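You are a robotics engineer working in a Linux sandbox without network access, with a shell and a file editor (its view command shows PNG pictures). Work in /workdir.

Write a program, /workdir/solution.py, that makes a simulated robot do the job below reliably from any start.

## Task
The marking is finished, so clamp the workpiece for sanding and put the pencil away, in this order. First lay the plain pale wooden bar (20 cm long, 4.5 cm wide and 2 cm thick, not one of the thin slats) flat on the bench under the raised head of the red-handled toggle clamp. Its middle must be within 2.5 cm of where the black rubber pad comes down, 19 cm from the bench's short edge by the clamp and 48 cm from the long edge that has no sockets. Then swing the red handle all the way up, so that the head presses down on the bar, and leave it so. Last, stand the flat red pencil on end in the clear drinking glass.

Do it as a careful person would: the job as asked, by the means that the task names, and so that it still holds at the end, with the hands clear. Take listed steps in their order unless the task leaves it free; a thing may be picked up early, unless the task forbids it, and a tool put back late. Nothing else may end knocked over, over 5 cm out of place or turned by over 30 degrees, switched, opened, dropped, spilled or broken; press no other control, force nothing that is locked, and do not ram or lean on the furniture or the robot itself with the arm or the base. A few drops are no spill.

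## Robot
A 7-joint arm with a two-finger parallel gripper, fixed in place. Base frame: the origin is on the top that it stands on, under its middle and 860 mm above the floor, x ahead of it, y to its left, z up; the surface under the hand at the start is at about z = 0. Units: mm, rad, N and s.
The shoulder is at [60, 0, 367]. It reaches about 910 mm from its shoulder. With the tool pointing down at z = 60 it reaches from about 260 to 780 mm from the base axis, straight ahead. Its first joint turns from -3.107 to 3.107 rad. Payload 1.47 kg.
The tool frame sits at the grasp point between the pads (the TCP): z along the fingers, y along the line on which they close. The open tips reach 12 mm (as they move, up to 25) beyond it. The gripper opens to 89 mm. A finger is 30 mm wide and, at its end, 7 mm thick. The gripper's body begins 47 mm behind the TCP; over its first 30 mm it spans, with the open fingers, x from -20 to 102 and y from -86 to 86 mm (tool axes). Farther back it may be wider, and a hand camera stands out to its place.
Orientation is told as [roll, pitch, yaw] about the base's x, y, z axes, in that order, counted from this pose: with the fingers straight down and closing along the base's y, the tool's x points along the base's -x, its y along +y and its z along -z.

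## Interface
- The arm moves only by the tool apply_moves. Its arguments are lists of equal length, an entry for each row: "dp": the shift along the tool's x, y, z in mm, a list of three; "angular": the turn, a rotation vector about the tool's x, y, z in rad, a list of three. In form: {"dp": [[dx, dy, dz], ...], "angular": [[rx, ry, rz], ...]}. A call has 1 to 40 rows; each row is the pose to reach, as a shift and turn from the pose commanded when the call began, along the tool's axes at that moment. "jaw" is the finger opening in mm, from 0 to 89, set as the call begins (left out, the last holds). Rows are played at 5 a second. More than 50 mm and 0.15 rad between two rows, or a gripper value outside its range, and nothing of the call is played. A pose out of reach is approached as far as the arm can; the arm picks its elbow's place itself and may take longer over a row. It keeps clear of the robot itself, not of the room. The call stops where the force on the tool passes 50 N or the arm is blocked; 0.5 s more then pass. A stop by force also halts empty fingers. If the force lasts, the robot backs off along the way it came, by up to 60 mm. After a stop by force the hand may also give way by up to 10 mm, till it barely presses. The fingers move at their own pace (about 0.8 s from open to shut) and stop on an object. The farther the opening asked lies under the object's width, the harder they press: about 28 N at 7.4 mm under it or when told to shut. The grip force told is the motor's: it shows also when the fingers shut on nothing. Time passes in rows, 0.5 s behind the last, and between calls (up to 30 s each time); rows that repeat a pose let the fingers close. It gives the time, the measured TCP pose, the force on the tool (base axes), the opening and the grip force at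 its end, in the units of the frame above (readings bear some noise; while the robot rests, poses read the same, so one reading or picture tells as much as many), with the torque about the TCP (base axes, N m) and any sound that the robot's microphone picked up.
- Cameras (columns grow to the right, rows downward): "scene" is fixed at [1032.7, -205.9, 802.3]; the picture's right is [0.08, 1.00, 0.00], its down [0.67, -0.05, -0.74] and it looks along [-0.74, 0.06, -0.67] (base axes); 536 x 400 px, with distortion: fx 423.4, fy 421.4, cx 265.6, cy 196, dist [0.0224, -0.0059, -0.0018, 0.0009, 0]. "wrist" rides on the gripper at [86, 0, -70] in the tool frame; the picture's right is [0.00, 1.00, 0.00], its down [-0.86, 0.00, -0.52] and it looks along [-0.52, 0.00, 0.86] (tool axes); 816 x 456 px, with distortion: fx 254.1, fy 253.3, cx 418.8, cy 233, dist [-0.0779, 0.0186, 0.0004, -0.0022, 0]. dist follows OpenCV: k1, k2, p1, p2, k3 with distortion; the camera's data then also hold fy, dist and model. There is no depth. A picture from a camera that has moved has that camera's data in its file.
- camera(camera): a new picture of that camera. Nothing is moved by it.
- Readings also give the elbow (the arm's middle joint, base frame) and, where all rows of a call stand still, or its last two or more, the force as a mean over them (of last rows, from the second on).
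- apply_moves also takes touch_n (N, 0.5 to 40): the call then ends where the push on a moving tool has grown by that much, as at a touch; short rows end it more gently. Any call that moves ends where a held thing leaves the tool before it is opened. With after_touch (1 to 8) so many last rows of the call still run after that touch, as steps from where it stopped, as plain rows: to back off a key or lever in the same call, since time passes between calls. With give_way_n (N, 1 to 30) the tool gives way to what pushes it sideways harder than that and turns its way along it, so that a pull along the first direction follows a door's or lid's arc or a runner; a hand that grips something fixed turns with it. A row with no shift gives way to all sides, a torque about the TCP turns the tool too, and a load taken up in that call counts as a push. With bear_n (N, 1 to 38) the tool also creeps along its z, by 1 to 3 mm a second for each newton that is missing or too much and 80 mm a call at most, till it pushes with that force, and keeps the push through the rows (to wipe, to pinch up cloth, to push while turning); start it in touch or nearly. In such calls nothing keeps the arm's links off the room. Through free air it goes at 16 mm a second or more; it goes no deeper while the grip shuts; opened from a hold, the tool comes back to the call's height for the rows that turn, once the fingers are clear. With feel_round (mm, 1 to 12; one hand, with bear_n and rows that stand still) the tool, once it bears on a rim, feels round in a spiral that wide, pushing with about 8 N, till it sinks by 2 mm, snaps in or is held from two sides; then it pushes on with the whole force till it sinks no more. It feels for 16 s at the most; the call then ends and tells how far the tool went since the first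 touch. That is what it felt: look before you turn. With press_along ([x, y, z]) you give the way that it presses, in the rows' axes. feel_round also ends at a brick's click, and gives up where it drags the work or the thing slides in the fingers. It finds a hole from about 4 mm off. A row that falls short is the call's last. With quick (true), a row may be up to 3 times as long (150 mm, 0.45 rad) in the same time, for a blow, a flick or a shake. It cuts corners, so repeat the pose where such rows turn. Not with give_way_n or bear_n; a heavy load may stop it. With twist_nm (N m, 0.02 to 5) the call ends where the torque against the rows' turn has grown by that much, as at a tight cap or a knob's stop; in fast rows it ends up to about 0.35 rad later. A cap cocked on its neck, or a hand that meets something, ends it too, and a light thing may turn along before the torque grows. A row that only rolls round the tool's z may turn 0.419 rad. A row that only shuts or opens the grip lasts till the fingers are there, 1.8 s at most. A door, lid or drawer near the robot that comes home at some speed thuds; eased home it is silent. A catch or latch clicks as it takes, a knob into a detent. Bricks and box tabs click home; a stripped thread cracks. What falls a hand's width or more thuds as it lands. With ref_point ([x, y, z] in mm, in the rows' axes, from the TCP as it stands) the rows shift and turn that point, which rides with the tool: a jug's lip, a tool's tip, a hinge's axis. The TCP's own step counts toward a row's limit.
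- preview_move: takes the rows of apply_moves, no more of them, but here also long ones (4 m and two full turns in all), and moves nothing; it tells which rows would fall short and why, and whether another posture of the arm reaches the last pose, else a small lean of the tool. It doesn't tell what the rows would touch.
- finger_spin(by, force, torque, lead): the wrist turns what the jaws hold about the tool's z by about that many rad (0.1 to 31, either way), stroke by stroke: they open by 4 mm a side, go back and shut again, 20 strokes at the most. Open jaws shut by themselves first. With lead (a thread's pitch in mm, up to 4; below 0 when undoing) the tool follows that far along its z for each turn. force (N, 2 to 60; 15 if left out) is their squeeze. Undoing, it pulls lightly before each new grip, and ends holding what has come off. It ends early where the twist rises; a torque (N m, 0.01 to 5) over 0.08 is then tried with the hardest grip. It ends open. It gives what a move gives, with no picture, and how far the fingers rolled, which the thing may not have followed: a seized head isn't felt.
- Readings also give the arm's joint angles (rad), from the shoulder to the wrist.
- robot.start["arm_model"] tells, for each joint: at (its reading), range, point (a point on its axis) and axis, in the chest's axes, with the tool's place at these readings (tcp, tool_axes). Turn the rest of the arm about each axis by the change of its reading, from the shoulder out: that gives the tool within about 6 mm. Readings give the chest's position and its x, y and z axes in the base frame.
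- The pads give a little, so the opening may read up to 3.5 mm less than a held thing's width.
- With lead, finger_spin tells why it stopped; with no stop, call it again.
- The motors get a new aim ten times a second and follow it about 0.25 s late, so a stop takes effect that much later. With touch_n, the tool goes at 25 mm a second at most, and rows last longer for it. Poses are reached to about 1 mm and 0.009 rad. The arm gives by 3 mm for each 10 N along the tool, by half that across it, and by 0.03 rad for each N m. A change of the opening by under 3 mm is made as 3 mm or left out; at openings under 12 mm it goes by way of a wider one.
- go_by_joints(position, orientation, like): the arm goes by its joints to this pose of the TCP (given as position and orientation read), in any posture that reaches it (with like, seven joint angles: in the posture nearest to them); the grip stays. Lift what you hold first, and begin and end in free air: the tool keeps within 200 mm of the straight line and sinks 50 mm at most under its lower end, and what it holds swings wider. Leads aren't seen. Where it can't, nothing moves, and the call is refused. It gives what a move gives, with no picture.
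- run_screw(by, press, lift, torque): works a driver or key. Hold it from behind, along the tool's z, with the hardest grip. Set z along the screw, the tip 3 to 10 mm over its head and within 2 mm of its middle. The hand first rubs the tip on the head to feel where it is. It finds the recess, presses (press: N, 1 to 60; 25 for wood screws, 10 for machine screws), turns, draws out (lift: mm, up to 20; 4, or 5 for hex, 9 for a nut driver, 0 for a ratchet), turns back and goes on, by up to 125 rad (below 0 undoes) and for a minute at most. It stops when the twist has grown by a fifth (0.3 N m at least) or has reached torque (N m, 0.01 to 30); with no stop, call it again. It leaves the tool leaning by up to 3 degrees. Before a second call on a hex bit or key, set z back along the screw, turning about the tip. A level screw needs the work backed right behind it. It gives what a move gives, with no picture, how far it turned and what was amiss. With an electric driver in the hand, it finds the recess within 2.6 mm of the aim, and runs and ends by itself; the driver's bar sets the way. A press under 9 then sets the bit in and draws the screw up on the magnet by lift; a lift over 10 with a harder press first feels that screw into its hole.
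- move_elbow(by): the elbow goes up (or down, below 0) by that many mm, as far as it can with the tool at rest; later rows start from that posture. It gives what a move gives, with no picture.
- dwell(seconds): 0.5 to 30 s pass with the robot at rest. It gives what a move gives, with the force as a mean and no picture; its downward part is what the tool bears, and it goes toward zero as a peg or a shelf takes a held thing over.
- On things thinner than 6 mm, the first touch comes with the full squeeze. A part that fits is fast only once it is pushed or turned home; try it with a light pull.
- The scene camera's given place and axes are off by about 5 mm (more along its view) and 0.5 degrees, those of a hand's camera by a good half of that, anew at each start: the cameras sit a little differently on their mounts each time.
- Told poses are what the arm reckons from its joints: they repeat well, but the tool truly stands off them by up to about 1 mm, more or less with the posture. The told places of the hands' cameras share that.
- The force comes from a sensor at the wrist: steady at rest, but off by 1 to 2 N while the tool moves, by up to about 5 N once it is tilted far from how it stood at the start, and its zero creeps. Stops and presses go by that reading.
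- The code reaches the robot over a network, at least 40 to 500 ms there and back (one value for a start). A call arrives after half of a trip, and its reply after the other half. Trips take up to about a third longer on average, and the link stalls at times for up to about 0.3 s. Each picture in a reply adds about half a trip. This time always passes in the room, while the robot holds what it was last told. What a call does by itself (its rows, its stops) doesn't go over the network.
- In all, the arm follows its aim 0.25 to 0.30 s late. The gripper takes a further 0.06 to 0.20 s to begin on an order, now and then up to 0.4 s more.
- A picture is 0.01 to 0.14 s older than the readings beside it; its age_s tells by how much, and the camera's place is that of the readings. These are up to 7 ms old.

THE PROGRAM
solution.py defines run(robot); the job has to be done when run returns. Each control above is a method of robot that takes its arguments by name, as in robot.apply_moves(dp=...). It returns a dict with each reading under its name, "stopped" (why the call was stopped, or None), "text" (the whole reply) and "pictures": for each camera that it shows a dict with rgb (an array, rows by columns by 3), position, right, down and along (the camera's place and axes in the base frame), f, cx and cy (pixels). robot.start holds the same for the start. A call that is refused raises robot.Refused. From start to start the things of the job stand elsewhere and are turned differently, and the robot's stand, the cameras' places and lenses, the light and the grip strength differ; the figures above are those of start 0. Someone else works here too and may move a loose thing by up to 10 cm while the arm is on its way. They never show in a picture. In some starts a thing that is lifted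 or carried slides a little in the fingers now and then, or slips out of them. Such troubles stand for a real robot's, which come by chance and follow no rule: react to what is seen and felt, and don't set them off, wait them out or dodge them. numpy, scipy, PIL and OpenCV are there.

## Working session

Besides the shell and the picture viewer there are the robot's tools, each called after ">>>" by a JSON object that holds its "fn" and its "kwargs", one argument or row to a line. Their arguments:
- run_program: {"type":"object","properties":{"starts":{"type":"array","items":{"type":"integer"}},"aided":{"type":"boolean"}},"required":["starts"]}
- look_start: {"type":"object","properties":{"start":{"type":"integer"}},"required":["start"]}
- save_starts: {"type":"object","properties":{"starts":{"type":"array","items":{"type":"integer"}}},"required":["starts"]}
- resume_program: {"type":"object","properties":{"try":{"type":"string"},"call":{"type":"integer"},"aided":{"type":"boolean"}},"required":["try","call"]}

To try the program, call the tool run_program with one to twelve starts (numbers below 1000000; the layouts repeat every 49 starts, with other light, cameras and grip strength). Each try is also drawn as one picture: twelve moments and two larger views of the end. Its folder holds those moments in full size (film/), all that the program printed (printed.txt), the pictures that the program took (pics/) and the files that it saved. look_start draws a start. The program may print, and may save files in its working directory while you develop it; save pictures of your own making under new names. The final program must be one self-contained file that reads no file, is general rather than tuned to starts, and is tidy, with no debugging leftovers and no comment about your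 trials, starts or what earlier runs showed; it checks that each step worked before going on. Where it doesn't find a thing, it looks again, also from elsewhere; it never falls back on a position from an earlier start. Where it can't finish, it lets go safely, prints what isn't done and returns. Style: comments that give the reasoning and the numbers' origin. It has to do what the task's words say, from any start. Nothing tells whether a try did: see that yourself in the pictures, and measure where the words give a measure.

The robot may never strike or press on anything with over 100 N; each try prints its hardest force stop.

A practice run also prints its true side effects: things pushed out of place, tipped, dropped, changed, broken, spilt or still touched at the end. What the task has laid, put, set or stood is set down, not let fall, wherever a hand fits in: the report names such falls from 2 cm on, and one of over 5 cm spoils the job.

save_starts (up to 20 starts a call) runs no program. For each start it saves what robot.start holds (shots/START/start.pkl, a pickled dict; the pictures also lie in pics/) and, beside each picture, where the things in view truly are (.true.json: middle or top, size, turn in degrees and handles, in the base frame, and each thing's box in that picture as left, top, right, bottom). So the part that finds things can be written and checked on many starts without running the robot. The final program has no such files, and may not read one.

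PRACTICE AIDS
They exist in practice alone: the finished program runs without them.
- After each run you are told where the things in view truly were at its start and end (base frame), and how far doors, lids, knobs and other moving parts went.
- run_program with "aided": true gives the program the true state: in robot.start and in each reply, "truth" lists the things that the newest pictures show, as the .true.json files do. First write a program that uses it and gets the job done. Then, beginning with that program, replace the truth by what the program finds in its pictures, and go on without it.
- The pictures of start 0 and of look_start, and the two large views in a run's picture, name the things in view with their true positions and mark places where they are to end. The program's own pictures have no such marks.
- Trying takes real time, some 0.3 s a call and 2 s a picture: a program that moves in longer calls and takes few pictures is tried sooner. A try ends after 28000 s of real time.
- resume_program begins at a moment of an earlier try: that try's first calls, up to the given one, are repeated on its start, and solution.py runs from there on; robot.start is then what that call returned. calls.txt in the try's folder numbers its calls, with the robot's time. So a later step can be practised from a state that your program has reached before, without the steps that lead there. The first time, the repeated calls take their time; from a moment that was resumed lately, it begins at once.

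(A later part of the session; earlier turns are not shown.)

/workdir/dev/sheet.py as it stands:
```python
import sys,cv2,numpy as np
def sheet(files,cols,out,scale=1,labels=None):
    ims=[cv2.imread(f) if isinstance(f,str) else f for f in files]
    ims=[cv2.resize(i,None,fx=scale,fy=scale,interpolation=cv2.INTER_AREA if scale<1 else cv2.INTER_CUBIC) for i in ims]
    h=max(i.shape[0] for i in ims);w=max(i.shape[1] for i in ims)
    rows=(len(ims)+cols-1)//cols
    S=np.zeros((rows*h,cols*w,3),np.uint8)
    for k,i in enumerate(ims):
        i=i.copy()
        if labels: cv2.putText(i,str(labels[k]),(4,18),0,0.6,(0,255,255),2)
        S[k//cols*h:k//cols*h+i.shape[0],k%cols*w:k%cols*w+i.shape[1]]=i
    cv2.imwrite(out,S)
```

View /workdir/dev/sc0.png

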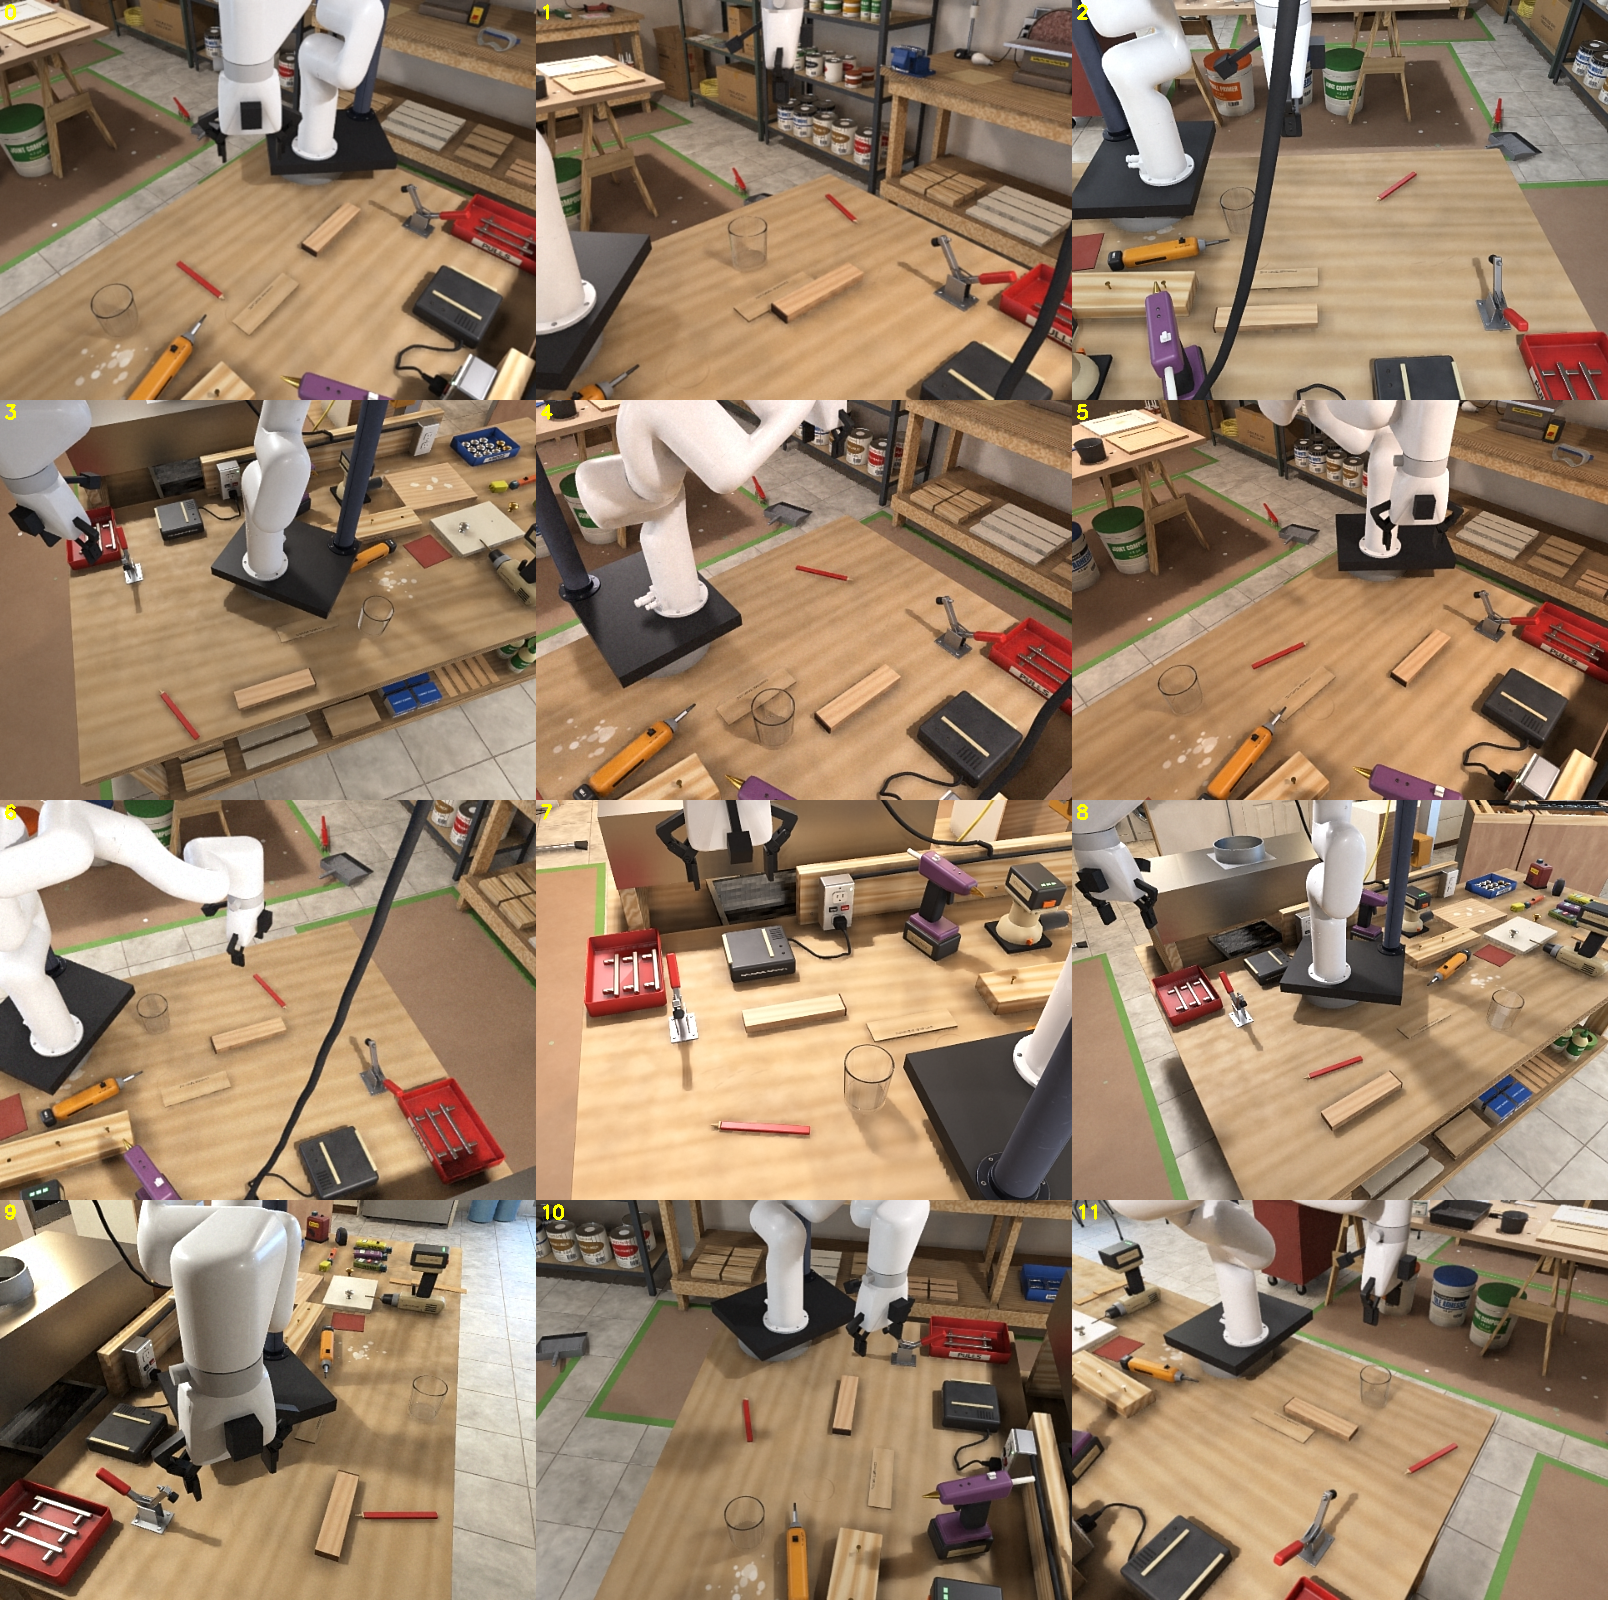

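View /workdir/dev/wr12.png

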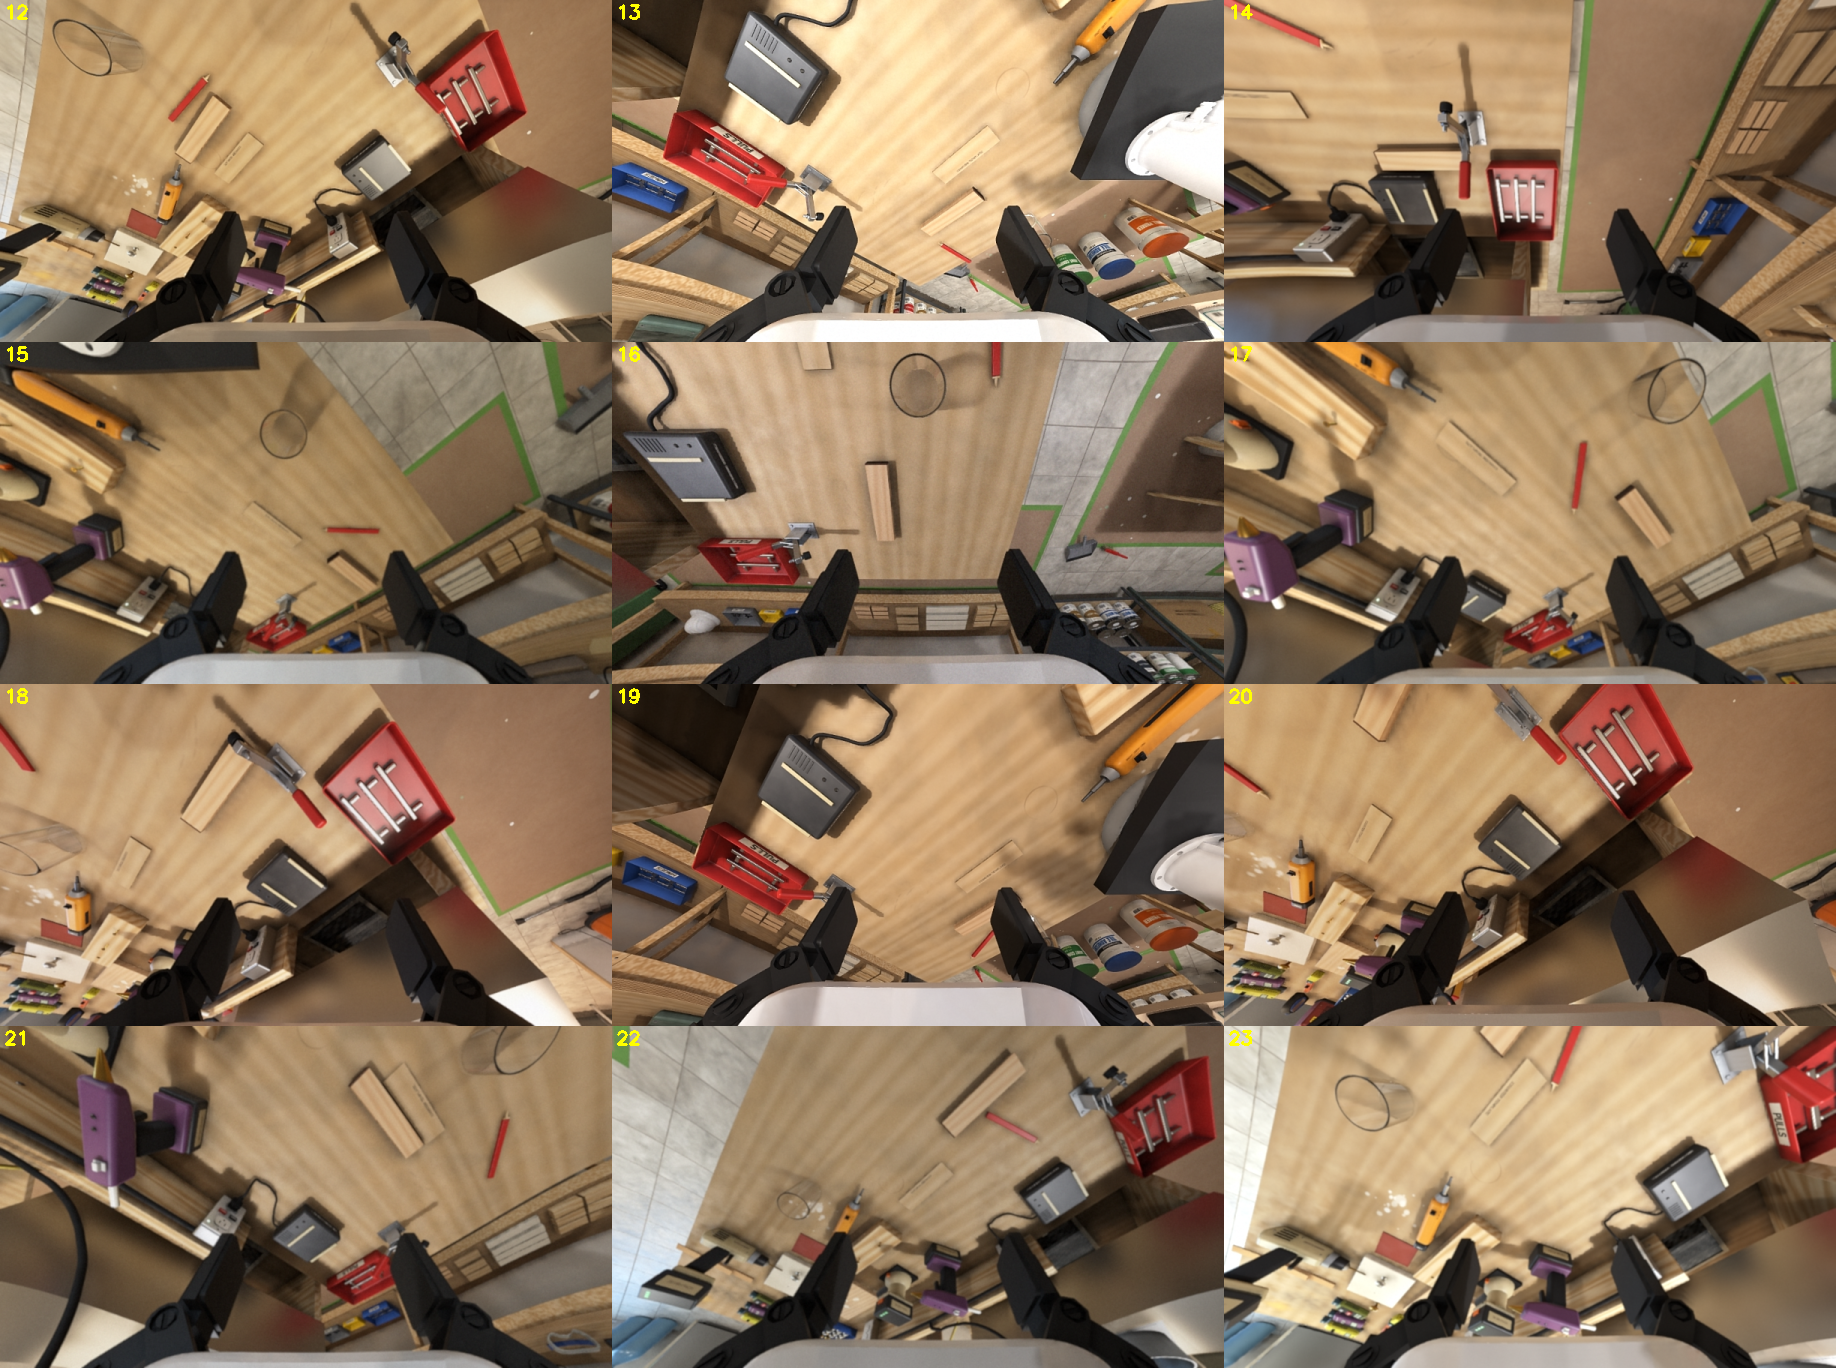

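```bash
cd /workdir; cat > dev/common.py <<'E'
import json,pickle,glob,numpy as np,os
NAMES=dict(bar='burnt-ended scribe strip',pen='carpenter pencil',gl='tumbler',cl='toggle clamp lever',tm='countertop template strip')
def truth(s):
    T={}
    for c in ('scene','wrist'):
        for t in json.load(open(f'/workdir/shots/{s}/pics/000_{c}.true.json'))['things']: T[t['name']]=t
    return T
def start(s): return pickle.load(open(f'/workdir/shots/{s}/start.pkl','rb'))
def starts(): return sorted(int(x) for x in os.listdir('/workdir/shots'))
def frame(T):
    c=T[NAMES['cl']]; a=np.array(c['axis'][:2]); a/=np.linalg.norm(a)
    R=np.array([a,[-a[1],a[0]]]); return np.array(c['pivot'][:2]),R,np.degrees(np.arctan2(a[1],a[0]))
E
cd dev; python3 -c "
from common import *
oth={}
for s in starts():
    T=truth(s); o,R,y=frame(T)
    f=lambda p:np.round(R@(np.array(p[:2])-o)).astype(int).tolist()
    r=lambda p:int(np.hypot(*p[:2]))
    print(s,'base',f([0,0]),int(-y),'rclamp',r(o),*[(k,f(T[n]['centre']),int((T[n]['yaw']-y+180)%360-180),r(T[n]['centre'])) for k,n in NAMES.items() if k!='cl' and n in T])
    for n,t in T.items():
        if n not in NAMES.values() and 'centre' in t: oth.setdefault(n,[]).append(f(t['centre'])+[t['centre'][2]]+t.get('size',[0,0,0])+[(t.get('yaw',y)-y+180)%360-180])
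for n,v in oth.items(): print(n,np.round(np.mean(v,0)),np.round(np.std(v,0)))
"; python3 -c "
import cv2
from sheet import *
L=[]
for s,c,x,y in [(9,'scene',140,300),(1,'scene',425,275),(11,'scene',240,330),(4,'scene',430,228),(7,'scene',145,205),(14,'wrist',320,190),(18,'wrist',370,125),(12,'wrist',540,90)]:
    im=cv2.imread(f'../shots/{s}/pics/000_{c}.png'); L.append(im[y-70:y+70,x-70:x+70])
sheet(L,4,'a.png',3)
"
```

```text
0 base [-40, -380] 45 rclamp 382 ('bar', [155, -163], 0, 291) ('pen', [486, -308], 90, 530) ('gl', [669, -342], 170, 709) ('tm', [430, -147], 0, 524)
1 base [660, -380] 135 rclamp 761 ('bar', [196, -176], 0, 506) ('pen', [-71, -392], 75, 730) ('gl', [238, -349], 24, 423) ('tm', [260, -225], 0, 428)
2 base [760, -380] -180 rclamp 849 ('bar', [447, -10], 0, 484) ('pen', [130, -405], 42, 630) ('gl', [522, -276], 123, 259) ('tm', [430, -111], 0, 425)
3 base [410, -130] -135 rclamp 430 ('bar', [284, -495], 0, 385) ('pen', [46, -482], 113, 506) ('gl', [597, -404], 107, 331)
4 base [510, -430] -180 rclamp 667 ('bar', [272, -28], 0, 467) ('pen', [68, -385], 121, 444) ('gl', [453, -73], 11, 361)
5 base [-40, -430] 45 rclamp 431 ('bar', [207, -81], 0, 427) ('pen', [451, -354], 165, 496) ('gl', [685, -400], -146, 725) ('tm', [484, -224], 0, 562)
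6 base [760, -380] 135 rclamp 849 ('bar', [255, -239], 0, 524) ('pen', [148, -370], 106, 612) ('gl', [478, -358], 1, 282) ('tm', [430, -133], 0, 412)
7 base [560, -380] 90 rclamp 676 ('bar', [215, -19], 0, 499) ('pen', [108, -259], 162, 467) ('gl', [285, -238], 98, 309)
8 base [310, -30] -135 rclamp 311 ('bar', [121, -429], 0, 441) ('pen', [127, -313], 170, 337) ('gl', [602, -443], 173, 506)
9 base [310, -30] -135 rclamp 311 ('bar', [133, -342], 0, 359) ('pen', [172, -460], 110, 452) ('gl', [503, -477], 18, 487)
10 base [-40, -380] 45 rclamp 382 ('bar', [214, -141], 0, 348) ('pen', [307, -380], -162, 346) ('gl', [634, -301], 37, 677) ('tm', [430, -35], 0, 582)
11 base [560, -380] -180 rclamp 676 ('bar', [185, -288], 0, 386) ('pen', [-107, -329], 66, 668) ('gl', [108, -430], 76, 454) ('tm', [259, -225], 0, 338)
12 base [-40, -380] 45 rclamp 381 ('bar', [423, -219], 0, 490) ('pen', [384, -286], 173, 434) ('gl', [380, -425], 178, 422)
13 base [660, -380] -135 rclamp 761 ('bar', [174, -332], 0, 488) ('pen', [61, -495], 93, 609) ('gl', [305, -522], 115, 381) ('tm', [314, -225], 0, 378)
14 base [10, -380] 90 rclamp 380 ('bar', [121, 65], 0, 458) ('pen', [304, -184], 156, 353) ('gl', [449, -370], 23, 439)
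15 base [710, -430] 135 rclamp 829 ('bar', [-55, -267], 0, 782) ('pen', [74, -371], 43, 639) ('gl', [368, -440], 72, 342) ('tm', [237, -226], 0, 515)
16 base [660, -380] -180 rclamp 761 ('bar', [80, -221], 0, 601) ('pen', [406, -437], -172, 260) ('gl', [309, -312], 112, 357) ('tm', [430, -136], 0, 335)
17 base [710, -430] 135 rclamp 829 ('bar', [63, -351], 0, 651) ('pen', [256, -300], 133, 472) ('gl', [293, -485], -62, 420) ('tm', [430, -175], 0, 378)
18 base [-40, -380] 45 rclamp 382 ('bar', [110, -66], 0, 347) ('pen', [276, -383], -144, 316) ('gl', [457, -264], 101, 510)
19 base [660, -380] -135 rclamp 761 ('bar', [217, -346], 0, 443) ('pen', [123, -465], -154, 543) ('gl', [276, -460], 157, 391) ('tm', [310, -225], 0, 382)
20 base [-40, -380] 45 rclamp 382 ('bar', [107, -180], 0, 248) ('pen', [462, -382], 70, 502) ('gl', [620, -347], 15, 660)
21 base [610, -430] 135 rclamp 745 ('bar', [274, -171], 0, 423) ('pen', [27, -324], -32, 592) ('gl', [250, -361], -2, 366) ('tm', [247, -225], 0, 416)
22 base [-40, -430] 45 rclamp 431 ('bar', [182, -168], 0, 343) ('pen', [164, -62], 112, 420) ('gl', [668, -322], -125, 716) ('tm', [431, -94], 0, 577)
23 base [-40, -380] 45 rclamp 382 ('bar', [198, -304], 0, 249) ('pen', [193, -216], 23, 285) ('gl', [491, -381], 73, 531) ('tm', [352, -225], 0, 421)
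24 base [-40, -430] 45 rclamp 431 ('bar', [134, -37], 0, 429) ('pen', [205, -303], -179, 275) ('gl', [463, -450], 106, 503)
25 base [610, -430] -135 rclamp 745 ('bar', [-103, -184], 0, 754) ('pen', [-47, -401], 143, 657) ('gl', [460, -306], 92, 193) ('tm', [235, -225], 0, 427)
26 base [-40, -380] 45 rclamp 381 ('bar', [233, -238], 0, 307) ('pen', [334, -490], -61, 390) ('gl', [655, -290], -72, 700) ('tm', [430, -133], 0, 531)
27 base [-40, -330] 45 rclamp 332 ('bar', [338, -44], 0, 474) ('pen', [177, -506], 94, 279) ('gl', [552, -507], 164, 618)
28 base [10, -380] 45 rclamp 380 ('bar', [161, -74], 0, 342) ('pen', [322, -306], -170, 320) ('gl', [649, -317], 138, 642)
29 base [610, -430] -135 rclamp 745 ('bar', [148, -112], 0, 560) ('pen', [-49, -438], -69, 658) ('gl', [460, -291], 160, 204)
30 base [360, -80] -135 rclamp 368 ('bar', [165, -408], 0, 381) ('pen', [346, -467], 65, 387) ('gl', [626, -477], 47, 478)
31 base [-40, -430] 45 rclamp 431 ('bar', [284, -219], 0, 386) ('pen', [192, -372], 47, 239) ('gl', [670, -421], -72, 709) ('tm', [430, -344], 0, 477)
32 base [560, -380] 135 rclamp 677 ('bar', [176, -317], 0, 389) ('pen', [150, -475], 138, 420) ('gl', [275, -501], 63, 309) ('tm', [317, -226], 0, 287)
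33 base [710, -430] 135 rclamp 829 ('bar', [28, -198], 0, 720) ('pen', [12, -360], 151, 701) ('gl', [394, -467], 157, 318) ('tm', [390, -225], 0, 379)
34 base [310, -30] -135 rclamp 311 ('bar', [64, -356], 0, 408) ('pen', [242, -417], 61, 393) ('gl', [593, -428], -60, 488)
35 base [760, -380] 135 rclamp 849 ('bar', [365, -256], 0, 414) ('pen', [100, -396], 158, 659) ('gl', [544, -284], -90, 236)
screwdriver bit [ 576. -210.   19.    0.    0.    0.    0.] [0. 0. 0. 0. 0. 0. 0.]
screwdriver direction switch [ 643. -197.   42.    0.    0.    0.    0.] [0. 0. 0. 0. 0. 0. 0.]
glue gun switch [556. 151. 211.   0.   0.   0.   0.] [0. 0. 0. 0. 0. 0. 0.]
hot glue gun trigger [578. 106. 146.   0.   0.   0.   0.] [0. 0. 0. 0. 0. 0. 0.]
left cleat screw [650. -71.  46.   0.   0.   0.   0.] [0. 0. 0. 0. 0. 0. 0.]
hot glue gun [569. 132. 130.  64. 215. 160.  20.] [0. 0. 0. 0. 0. 0. 0.]
short drawer pull [-105.  180.   10.  136.   33.   11.   90.] [38.  0.  0.  0.  0.  0.  0.]
pull tray [-100.  180.   20.  220.  150.   40.   90.] [0. 0. 0. 0. 0. 0. 0.]
charger cord [329. 165.  12.   0.   0.   0.   0.] [0. 0. 0. 0. 0. 0. 0.]
outlet test button [366. 226.  68.   0.   0.   0.   0.] [0. 0. 0. 0. 0. 0. 0.]
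outlet reset button [394. 226.  68.   0.   0.   0.   0.] [1. 0. 0. 0. 0. 0. 0.]
charger plug [380. 204.  38.  28.  25.  42.   0.] [0. 0. 0. 0. 0. 0. 0.]
battery charger [180. 170.  24. 140. 135.  47.   0.] [0. 0. 0. 0. 0. 0. 0.]
battery pack [570. 130.  25.  72. 110.  50.  20.] [0. 0. 0. 0. 0. 0. 0.]
middle cleat screw [759. -75.  46.   0.   0.   0.   0.] [0. 0. 0. 0. 0. 0. 0.]
```

View /workdir/dev/a.png

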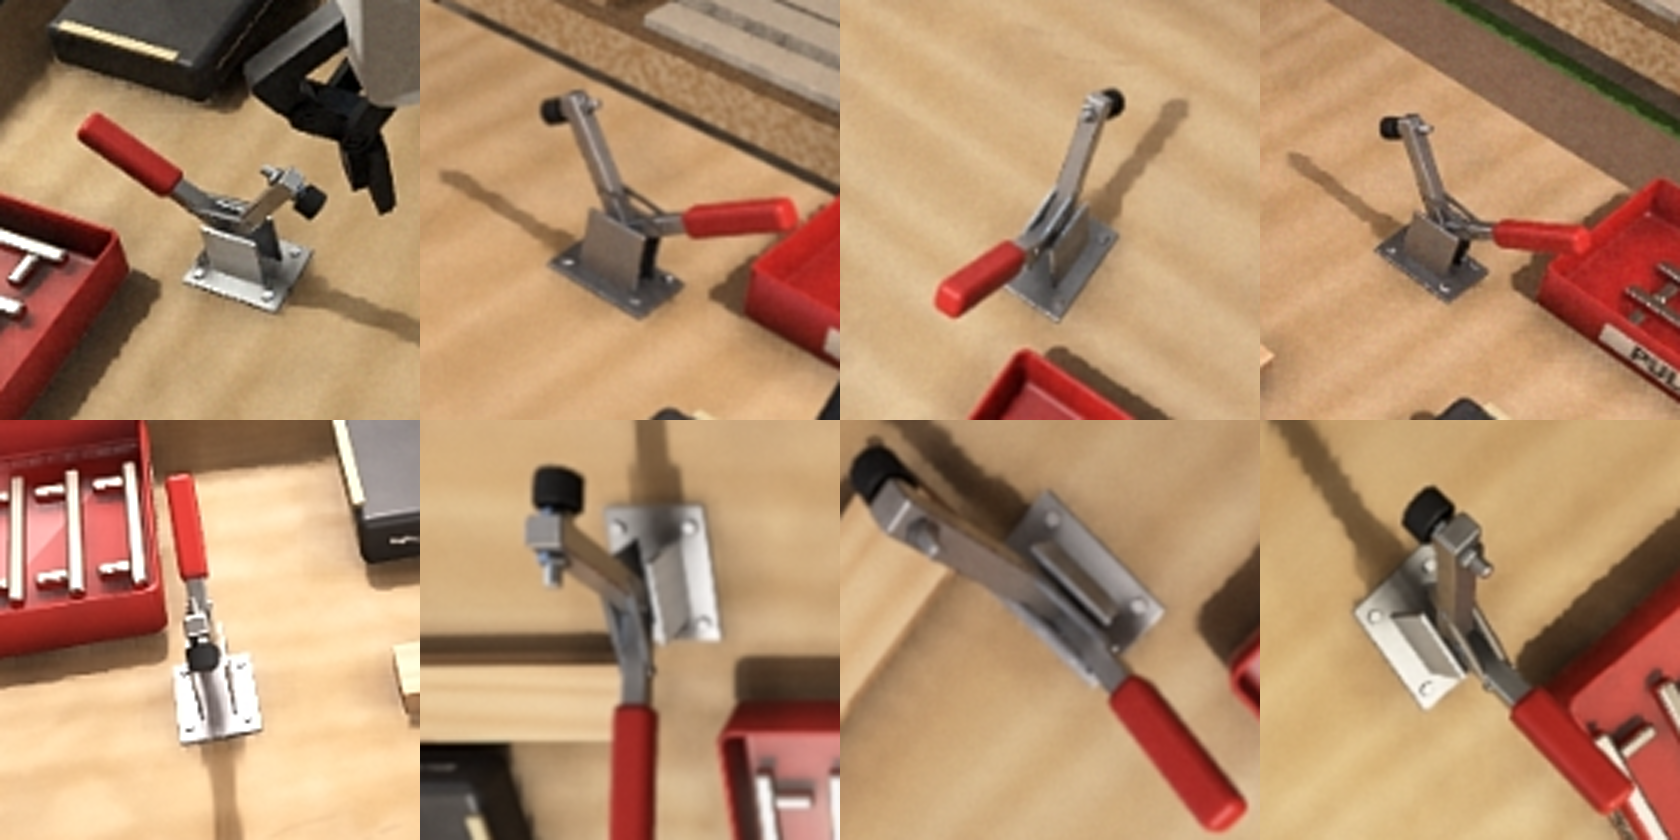

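```bash
cd /workdir
cat > dev/x_base.py <<'E'
import numpy as np, cv2, pickle
from scipy.spatial.transform import Rotation as Rot, Slerp
DOWN=np.diag([-1.,1,-1])
def rot(ax,a): return Rot.from_rotvec(np.asarray(ax,float)/np.linalg.norm(ax)*a).as_matrix()
Z=np.array([0,0,1.])
class Arm:
    def __init__(s,robot):
        s.r=robot; s.take(robot.start); s.p,s.R=s.mp.copy(),s.mR.copy(); s.n=0
    def take(s,o):
        s.o=o; s.mp=np.array(o['position'],float); s.mR=Rot.from_euler('xyz',o['orientation']).as_matrix()@DOWN
    def rows(s,poses):
        return dict(dp=[(s.R.T@(p-s.p)).tolist() for p,R in poses],angular=[Rot.from_matrix(s.R.T@R).as_rotvec().tolist() for p,R in poses])
    def play(s,poses,**k):
        for i in range(0,len(poses),40):
            c=poses[i:i+40]; o=s.r.apply_moves(**s.rows(c),**k); s.take(o)
            if o['stopped']:
                print('STOP',o['text']); s.p,s.R=s.mp.copy(),s.mR.copy(); return o
            s.p,s.R=c[-1]
        return o
    def go(s,p,R=None,step=40,**k):
        p=np.array(p,float); R=s.R if R is None else R
        w=Rot.from_matrix(s.R.T@R).as_rotvec()
        n=int(max(1,np.ceil(np.linalg.norm(p-s.p)/step),np.ceil(np.linalg.norm(w)/.13)))
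        return s.play([(s.p+(p-s.p)*t,s.R@Rot.from_rotvec(w*t).as_matrix()) for t in np.arange(1,n+1)/n],**k)
    def snap(s,cam='wrist',tag=''):
        o=s.r.camera(camera=cam); pickle.dump(o,open(f'snap{s.n:03d}_{cam}{tag}.pkl','wb')); s.n+=1; return o
def T(o,name):
    for t in o['truth']:
        if t['name']==name: return t
def tool(xdir,zdir=(0,0,-1)):
    z=np.array(zdir,float); z/=np.linalg.norm(z); x=np.array(xdir,float); x-=z*(x@z); x/=np.linalg.norm(x)
    return np.c_[x,np.cross(z,x),z]
def clampframe(o):
    c=T(o,'toggle clamp lever'); u=np.array(c['axis']); u/=np.linalg.norm(u)
    return np.array(c['pivot'][:2]+[0.]),np.c_[u,np.cross(Z,u),Z]
E
cat dev/x_base.py > solution.py; cat >> solution.py <<'E'
def run(robot):
    a=Arm(robot); print(type(robot.start['truth']), str(robot.start['truth'])[:300])
    O,F=clampframe(robot.start); W=lambda *p:O+F@np.array(p,float); D=lambda *p:F@np.array(p,float)
    o=robot.preview_move(**a.rows([(np.array([500,0,100.]),a.R),(np.array([900,0,60.]),a.R),(np.array([200,0,60.]),a.R),(np.array([400,0,60.]),rot(Z,-1.5)@a.R),(np.array([400,0,60.]),rot(Z,-3)@a.R)])); print({k:v for k,v in o.items() if k!='truth'})
    o=robot.preview_move(**a.rows([(np.array([500,0,100.]),a.R)])); print({k:v for k,v in o.items() if k!='truth'})
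    o=a.go(W(0,-40,230),tool(D(0,-1,0))); print({k:v for k,v in o.items() if k not in('truth','pictures')},list(o['pictures']))
    o=a.snap(); print({k:v for k,v in o.items() if k not in('truth','pictures')}); a.snap('scene')
    a.go(W(40,0,200),tool(D(1,0,0))); a.snap(); a.snap('scene')
    a.go(W(70,0,170),tool(D(1,0,0),D(-.4,0,-1))); a.snap(); a.snap('scene')
    a.go(W(300,-200,200),tool(D(1,0,0)))
    for j in (89,45,14,0):
        o=a.go([600,-170,400],tool([0,-1,0]),jaw=j); o=a.go(a.p); print(o['text']); a.snap(); a.snap('scene')
    for j in (0,14,45,89):
        o=a.go([600,-170,400],tool([-1,0,0],[.5,0,-1]),jaw=j); a.go(a.p); a.snap('scene')
E
```

```text
(no output)
```

>>> {"fn": "run_program", "kwargs": {
  "starts": [0],
  "aided": true
}}

```text
start 0: the program ran to its end; ended at 39 s after 40 calls; force stops 0; side effects: none; picture: runs/003_start0/film.png
truly, at the start (base frame, mm): burnt-ended scribe strip middle [291.0, 16.0, 10.0], turned -45.0 degrees; fitter's bench top top [750.0, -382.0, 0.0], turned -45.0 degrees; toggle clamp lever middle [313.0, 256.0, 80.0], turned to -0.0 degrees (shut 0.0, open 55.0); carpenter pencil middle [423.0, -320.0, 4.0], turned 45.0 degrees; tumbler middle [528.0, -474.0, 46.0], turned 125.0 degrees; countertop template strip middle [497.0, -167.0, 3.0], turned -45.0 degrees; screwdriver bit middle [556.0, -315.0, 19.0], turned to 0.0 degrees (shut 0.0, open 360.0); screwdriver direction switch middle [612.0, -354.0, 42.0], slid to 8.0 (shut 0.0, open 16.0); glue gun switch middle [797.0, -45.0, 211.0], slid to 0.0 (shut 0.0, open 12.0); hot glue gun trigger middle [781.0, -94.0, 146.0], turned to -0.0 degrees (shut 0.0, open 18.0); left cleat screw middle [706.0, -269.0, 46.0],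 slid to 0.0 (shut 0.0, open 17.0)
truly, at the end (base frame, mm): burnt-ended scribe strip middle [291.0, 16.0, 10.0], turned -45.0 degrees; fitter's bench top top [750.0, -382.0, 0.0], turned -45.0 degrees; toggle clamp lever middle [313.0, 256.0, 80.0], turned to -0.0 degrees (shut 0.0, open 55.0); carpenter pencil middle [423.0, -320.0, 4.0], turned 45.0 degrees; tumbler middle [528.0, -474.0, 46.0], turned 125.0 degrees; glue gun switch middle [797.0, -45.0, 211.0], slid to 0.0 (shut 0.0, open 12.0); hot glue gun trigger middle [781.0, -94.0, 146.0], turned to -0.0 degrees (shut 0.0, open 18.0); hot glue gun middle [793.0, -68.0, 130.0], turned -25.0 degrees; left cleat screw middle [706.0, -269.0, 46.0], slid to 0.0 (shut 0.0, open 17.0); screwdriver direction switch middle [612.0, -354.0, 42.0], slid to 8.0 (shut 0.0, open 16.0); sander pack release button middle [886.0, -274.0, 128.0], slid to -0.0 (shut 0.0, open 3.0); screwdriver bit middle [556.0, -315.0, 19.0], turned to 0.0 degrees (shut 0.0, open 360.0); countertop template strip middle [497.0, -167.0, 3.0], turned -45.0 degrees; battery pack middle [926.0, -233.0, 138.0], turned -45.0 degrees; battery pack middle [792.0, -70.0, 25.0], turned -25.0 degrees; push-start screwdriver middle [647.0, -374.0, 19.0], turned 142.0 degrees
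truly, parts that move: toggle clamp lever turns from 0 (shut) to 55 (open) degrees: -0 at the start, -0 to -0 on the way, -0 at the end; screwdriver bit turns from 0 (shut) to 360 (open) degrees: 0 at the start, 0 to 0 on the way, 0 at the end; screwdriver direction switch slides from 0 (shut) to 16 (open) mm: 8 at the start, 8 to 8 on the way, 8 at the end; glue gun switch slides from 0 (shut) to 12 (open) mm: 0 at the start, 0 to 0 on the way, 0 at the end; hot glue gun trigger turns from 0 (shut) to 18 (open) degrees: -0 at the start, -0 to -0 on the way, -0 at the end; left cleat screw slides from 0 (shut) to 17 (open) mm: 0 at the start, 0 to 0 on the way, 0 at the end; outlet test button slides from 0 (shut) to 3 (open) mm: -0 at the start, -0 to -0 on the way, -0 at the end; outlet reset button slides from 0 (shut) to 3 (open) mm: -0 at the start, -0 to -0 on the way, -0 at the end
ow: [-86.9, 40.9, 622.9]\njoints allow a turn about the tool's z of: [0.349, -6.283]\nchest position: [0.1, 0.1, 366.9]\nchest axes: [[1.0, 0.0, 0.0], [0.0, 1.0, 0.0], [0.0, 0.0, 1.0]]", 't': 4.6, 'position': [269.5, 211.6, 229.9], 'orientation': [0.002, -0.001, 0.784], 'contact_force': [0.2, -0.1, 0.1], 'torque': [0.01, 0.03, 0.0], 'gripper_width': 88.8, 'grasp_force': 0.1, 'joint angles': [-0.017, -0.644, 0.827, 2.747, 0.578, 0.949, 2.695], 'elbow': [-86.9, 40.9, 622.9], "joints allow a turn about the tool's z of": [0.349, -6.283], 'chest position': [0.1, 0.1, 366.9], 'chest axes': [[1.0, 0.0, 0.0], [0.0, 1.0, 0.0], [0.0, 0.0, 1.0]]} []
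{'stopped': None, 'text': 'taken', 'taken': ''}
t: 18.5
position: [600.3, -170.6, 400.4]
orientation: [0.0, 0.002, 1.569]
contact_force: [0.3, 0.1, 0.1]
mean force: [0.15, 0.1, 0.12]
torque: [-0.03, 0.04, 0.0]
gripper_width: 88.8
grasp_force: 0.0
joint angles: [-0.349, 0.311, 0.056, 1.433, -0.019, 1.396, 1.279]
elbow: [192.0, -45.1, 629.9]
joints allow a turn about the tool's z of: [1.745, -4.538]
chest position: [0.1, 0.1, 366.9]
chest axes: [[1.0, 0.0, 0.0], [0.0, 1.0, 0.0], [0.0, 0.0, 1.0]]
t: 21.4
position: [600.3, -170.5, 400.4]
orientation: [0.0, 0.002, 1.569]
contact_force: [0.2, 0.1, 0.0]
mean force: [0.11, 0.1, 0.05]
torque: [-0.02, 0.03, 0.0]
gripper_width: 45.1
grasp_force: 0.1
joint angles: [-0.349, 0.311, 0.056, 1.433, -0.019, 1.396, 1.278]
elbow: [192.0, -45.1, 629.9]
joints allow a turn about the tool's z of: [1.745, -4.538]
chest position: [0.1, 0.1, 366.9]
chest axes: [[1.0, 0.0, 0.0], [0.0, 1.0, 0.0], [0.0, 0.0, 1.0]]
t: 24.1
position: [600.3, -170.5, 400.3]
orientation: [0.0, 0.002, 1.569]
contact_force: [0.2, 0.1, 0.0]
mean force: [0.14, 0.09, 0.04]
torque: [-0.02, 0.02, 0.0]
gripper_width: 14.4
grasp_force: 0.1
joint angles: [-0.349, 0.311, 0.056, 1.433, -0.019, 1.396, 1.278]
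elbow: [192.0, -45.1, 629.9]
joints allow a turn about the tool's z of: [1.745, -4.538]
chest position: [0.1, 0.1, 366.9]
chest axes: [[1.0, 0.0, 0.0], [0.0, 1.0, 0.0], [0.0, 0.0, 1.0]]
t: 26.8
position: [600.3, -170.5, 400.3]
orientation: [0.0, 0.002, 1.569]
contact_force: [0.2, 0.1, 0.0]
mean force: [0.14, 0.1, 0.04]
torque: [-0.01, 0.02, 0.0]
gripper_width: 0.0
grasp_force: 21.0
joint angles: [-0.349, 0.311, 0.056, 1.433, -0.019, 1.396, 1.278]
elbow: [192.0, -45.1, 629.9]
joints allow a turn about the tool's z of: [1.745, -4.538]
chest position: [0.1, 0.1, 366.9]
chest axes: [[1.0, 0.0, 0.0], [0.0, 1.0, 0.0], [0.0, 0.0, 1.0]]
```

```bash
cd /workdir; ls runs runs/003_start0 runs/003_start0/pics; head -c 2500 runs/003_start0/printed.txt; echo; head -20 runs/003_start0/calls.txt | cut -c1-200; cd dev; python3 -c "
from sheet import *
import glob
w=sorted(glob.glob('../runs/003_start0/pics/*wrist.png'));s=sorted(glob.glob('../runs/003_start0/pics/*scene.png'))
print(w,s)
sheet(w[-7:-1],2,'a.png');sheet(s[-11:],4,'b.png',0.9)"
```

```text
runs:
003_start0

runs/003_start0:
calls.txt
film
film.png
pics
printed.txt
snap000_wrist.pkl
snap001_scene.pkl
snap002_wrist.pkl
snap003_scene.pkl
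snap004_wrist.pkl
snap005_scene.pkl
snap006_wrist.pkl
snap007_scene.pkl
snap008_wrist.pkl
snap009_scene.pkl
snap010_wrist.pkl
snap011_scene.pkl
snap012_wrist.pkl
snap013_scene.pkl
snap014_scene.pkl
snap015_scene.pkl
snap016_scene.pkl
snap017_scene.pkl
solution.py

runs/003_start0/pics:
000_scene.json
000_scene.png
000_wrist.json
000_wrist.png
004_wrist.json
004_wrist.png
005_scene.json
005_scene.png
007_wrist.json
007_wrist.png
008_scene.json
008_scene.png
010_wrist.json
010_wrist.png
011_scene.json
011_scene.png
016_wrist.json
016_wrist.png
017_scene.json
017_scene.png
020_wrist.json
020_wrist.png
021_scene.json
021_scene.png
024_wrist.json
024_wrist.png
025_scene.json
025_scene.png
028_wrist.json
028_wrist.png
029_scene.json
029_scene.png
032_scene.json
032_scene.png
035_scene.json
035_scene.png
038_scene.json
038_scene.png
041_scene.json
041_scene.png
<class 'list'> [{'name': 'burnt-ended scribe strip', 'centre': [291.0, 16.0, 10.0], 'size': [200.0, 45.0, 19.0], 'yaw': -45.0, 'tilt': 0, 'foot_top_z': [0.0, 19.0]}, {'name': "fitter's bench top", 'top': [750.0, -382.0, 0.0], 'size': [1860.0, 840.0], 'yaw': -45.0}, {'name': 'toggle clamp lever', 'centre': [313.0, 
{'stopped': None, 'text': 'would fall short: row 2, 3, 4, 5 (row 2: joint 7 at its end (1 is at the shoulder); short by 118.0 mm and 0.0 rad; another posture of the arm reaches the last pose)', 'would fall short': 'row 2, 3, 4, 5 (row 2: joint 7 at its end (1 is at the shoulder); short by 118.0 mm and 0.0 rad; another posture of the arm reaches the last pose)', 'pictures': {}}
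{'stopped': None, 'text': 'every row is in reach', 'every row is in reach': '', 'pictures': {}}
{'stopped': None, 'text': "t: 4.6\nposition: [269.5, 211.6, 229.9]\norientation: [0.002, -0.001, 0.784]\ncontact_force: [0.2, -0.1, 0.1]\ntorque: [0.01, 0.03, 0.0]\ngripper_width: 88.8\ngrasp_force: 0.1\njoint angles: [-0.017, -0.644, 0.827, 2.747, 0.578, 0.949, 2.695]\nelbow: [-86.9, 40.9, 622.9]\njoints allow a turn about the tool's z of: [0.349, -6.283]\nchest position: [0.1, 0.1, 366.9]\nchest axes: [[1.0, 0.0, 0.0], [0.0, 1.0, 0.0], [0.0, 0.0, 1.0]]", 't': 4.6, 'position': [269.5, 211.6, 229.9], 'orientation': [0.002, -0.001, 0.784], 'contact_force': [0.2, -0.1, 0.1], 'torque': [0.01, 0.03, 0.0], 'gripper_width': 88.8, 'grasp_force': 0.1, 'joint angles': [-0.017, -0.644, 0.827, 2.747, 0.578, 0.949, 2.695], 'elbow': [-86.9, 40.9, 622.9], "joints allow a turn about the tool's z of": [0.349, -6.283], 'chest position': [0.1, 0.1, 366.9], 'chest axes': [[1.0, 0.0, 0.0], [0.0, 1.0, 0.0], [0.0, 0.0, 1.0]]} []
{'stopped': None, 'text': 'taken', 'taken': ''}
t: 18.5
position: [600.3, -170.6, 400.4]
orientation: [0.0, 0.002, 1.569]
contact_force: [0.3, 0.1, 0.1]
mean force: [0.15, 0.1, 0.12]
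torque: [-0.03, 0.04, 0.0]
gripper_width: 88.8
grasp_force: 0.0
joint angles: [-0.349, 0.311, 0.056, 1.433, -0.019, 1.396, 1.279]
elbow: [192.0, -45.1, 629.9]
joints allow a turn about the tool's z of: [1.745, -4.538]
chest position: [0.1, 0.1, 366.9]
chest axes: [[1.0, 0.0, 0.0], [0.0, 1.0, 0.0], [0.0, 0.0, 1.0]]
t: 21.4
position: [600.3, -170.5, 400.4]
orientation: [0.0, 0.002, 1.569]
contact_force: [0.2, 0.1, 0.0]
mean force: [0.11, 0.1, 0.05]
torque: [-0.02, 0.03, 0.0]
gripper_width: 45.1
grasp_force: 0.1
joint angles: [-0.349, 0.311, 0.056, 1.433, -0.019, 1.396, 1.278]
elbow: [192.0, -45.1, 6
1 0.1 s preview_move
2 0.3 s preview_move
3 4.6 s apply_moves
4 4.7 s camera
5 5.0 s camera
6 9.2 s apply_moves
7 9.3 s camera
8 9.6 s camera
9 11.0 s apply_moves
10 11.1 s camera
11 11.4 s camera
12 14.6 s apply_moves
13 17.6 s apply_moves
14 18.5 s apply_moves
15 18.7 s camera
16 18.9 s camera
17 20.5 s apply_moves
18 21.4 s apply_moves
19 21.6 s camera
20 21.8 s camera
['../runs/003_start0/pics/000_wrist.png', '../runs/003_start0/pics/004_wrist.png', '../runs/003_start0/pics/007_wrist.png', '../runs/003_start0/pics/010_wrist.png', '../runs/003_start0/pics/016_wrist.png', '../runs/003_start0/pics/020_wrist.png', '../runs/003_start0/pics/024_wrist.png', '../runs/003_start0/pics/028_wrist.png'] ['../runs/003_start0/pics/000_scene.png', '../runs/003_start0/pics/005_scene.png', '../runs/003_start0/pics/008_scene.png', '../runs/003_start0/pics/011_scene.png', '../runs/003_start0/pics/017_scene.png', '../runs/003_start0/pics/021_scene.png', '../runs/003_start0/pics/025_scene.png', '../runs/003_start0/pics/029_scene.png', '../runs/003_start0/pics/032_scene.png', '../runs/003_start0/pics/035_scene.png', '../runs/003_start0/pics/038_scene.png', '../runs/003_start0/pics/041_scene.png']
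```

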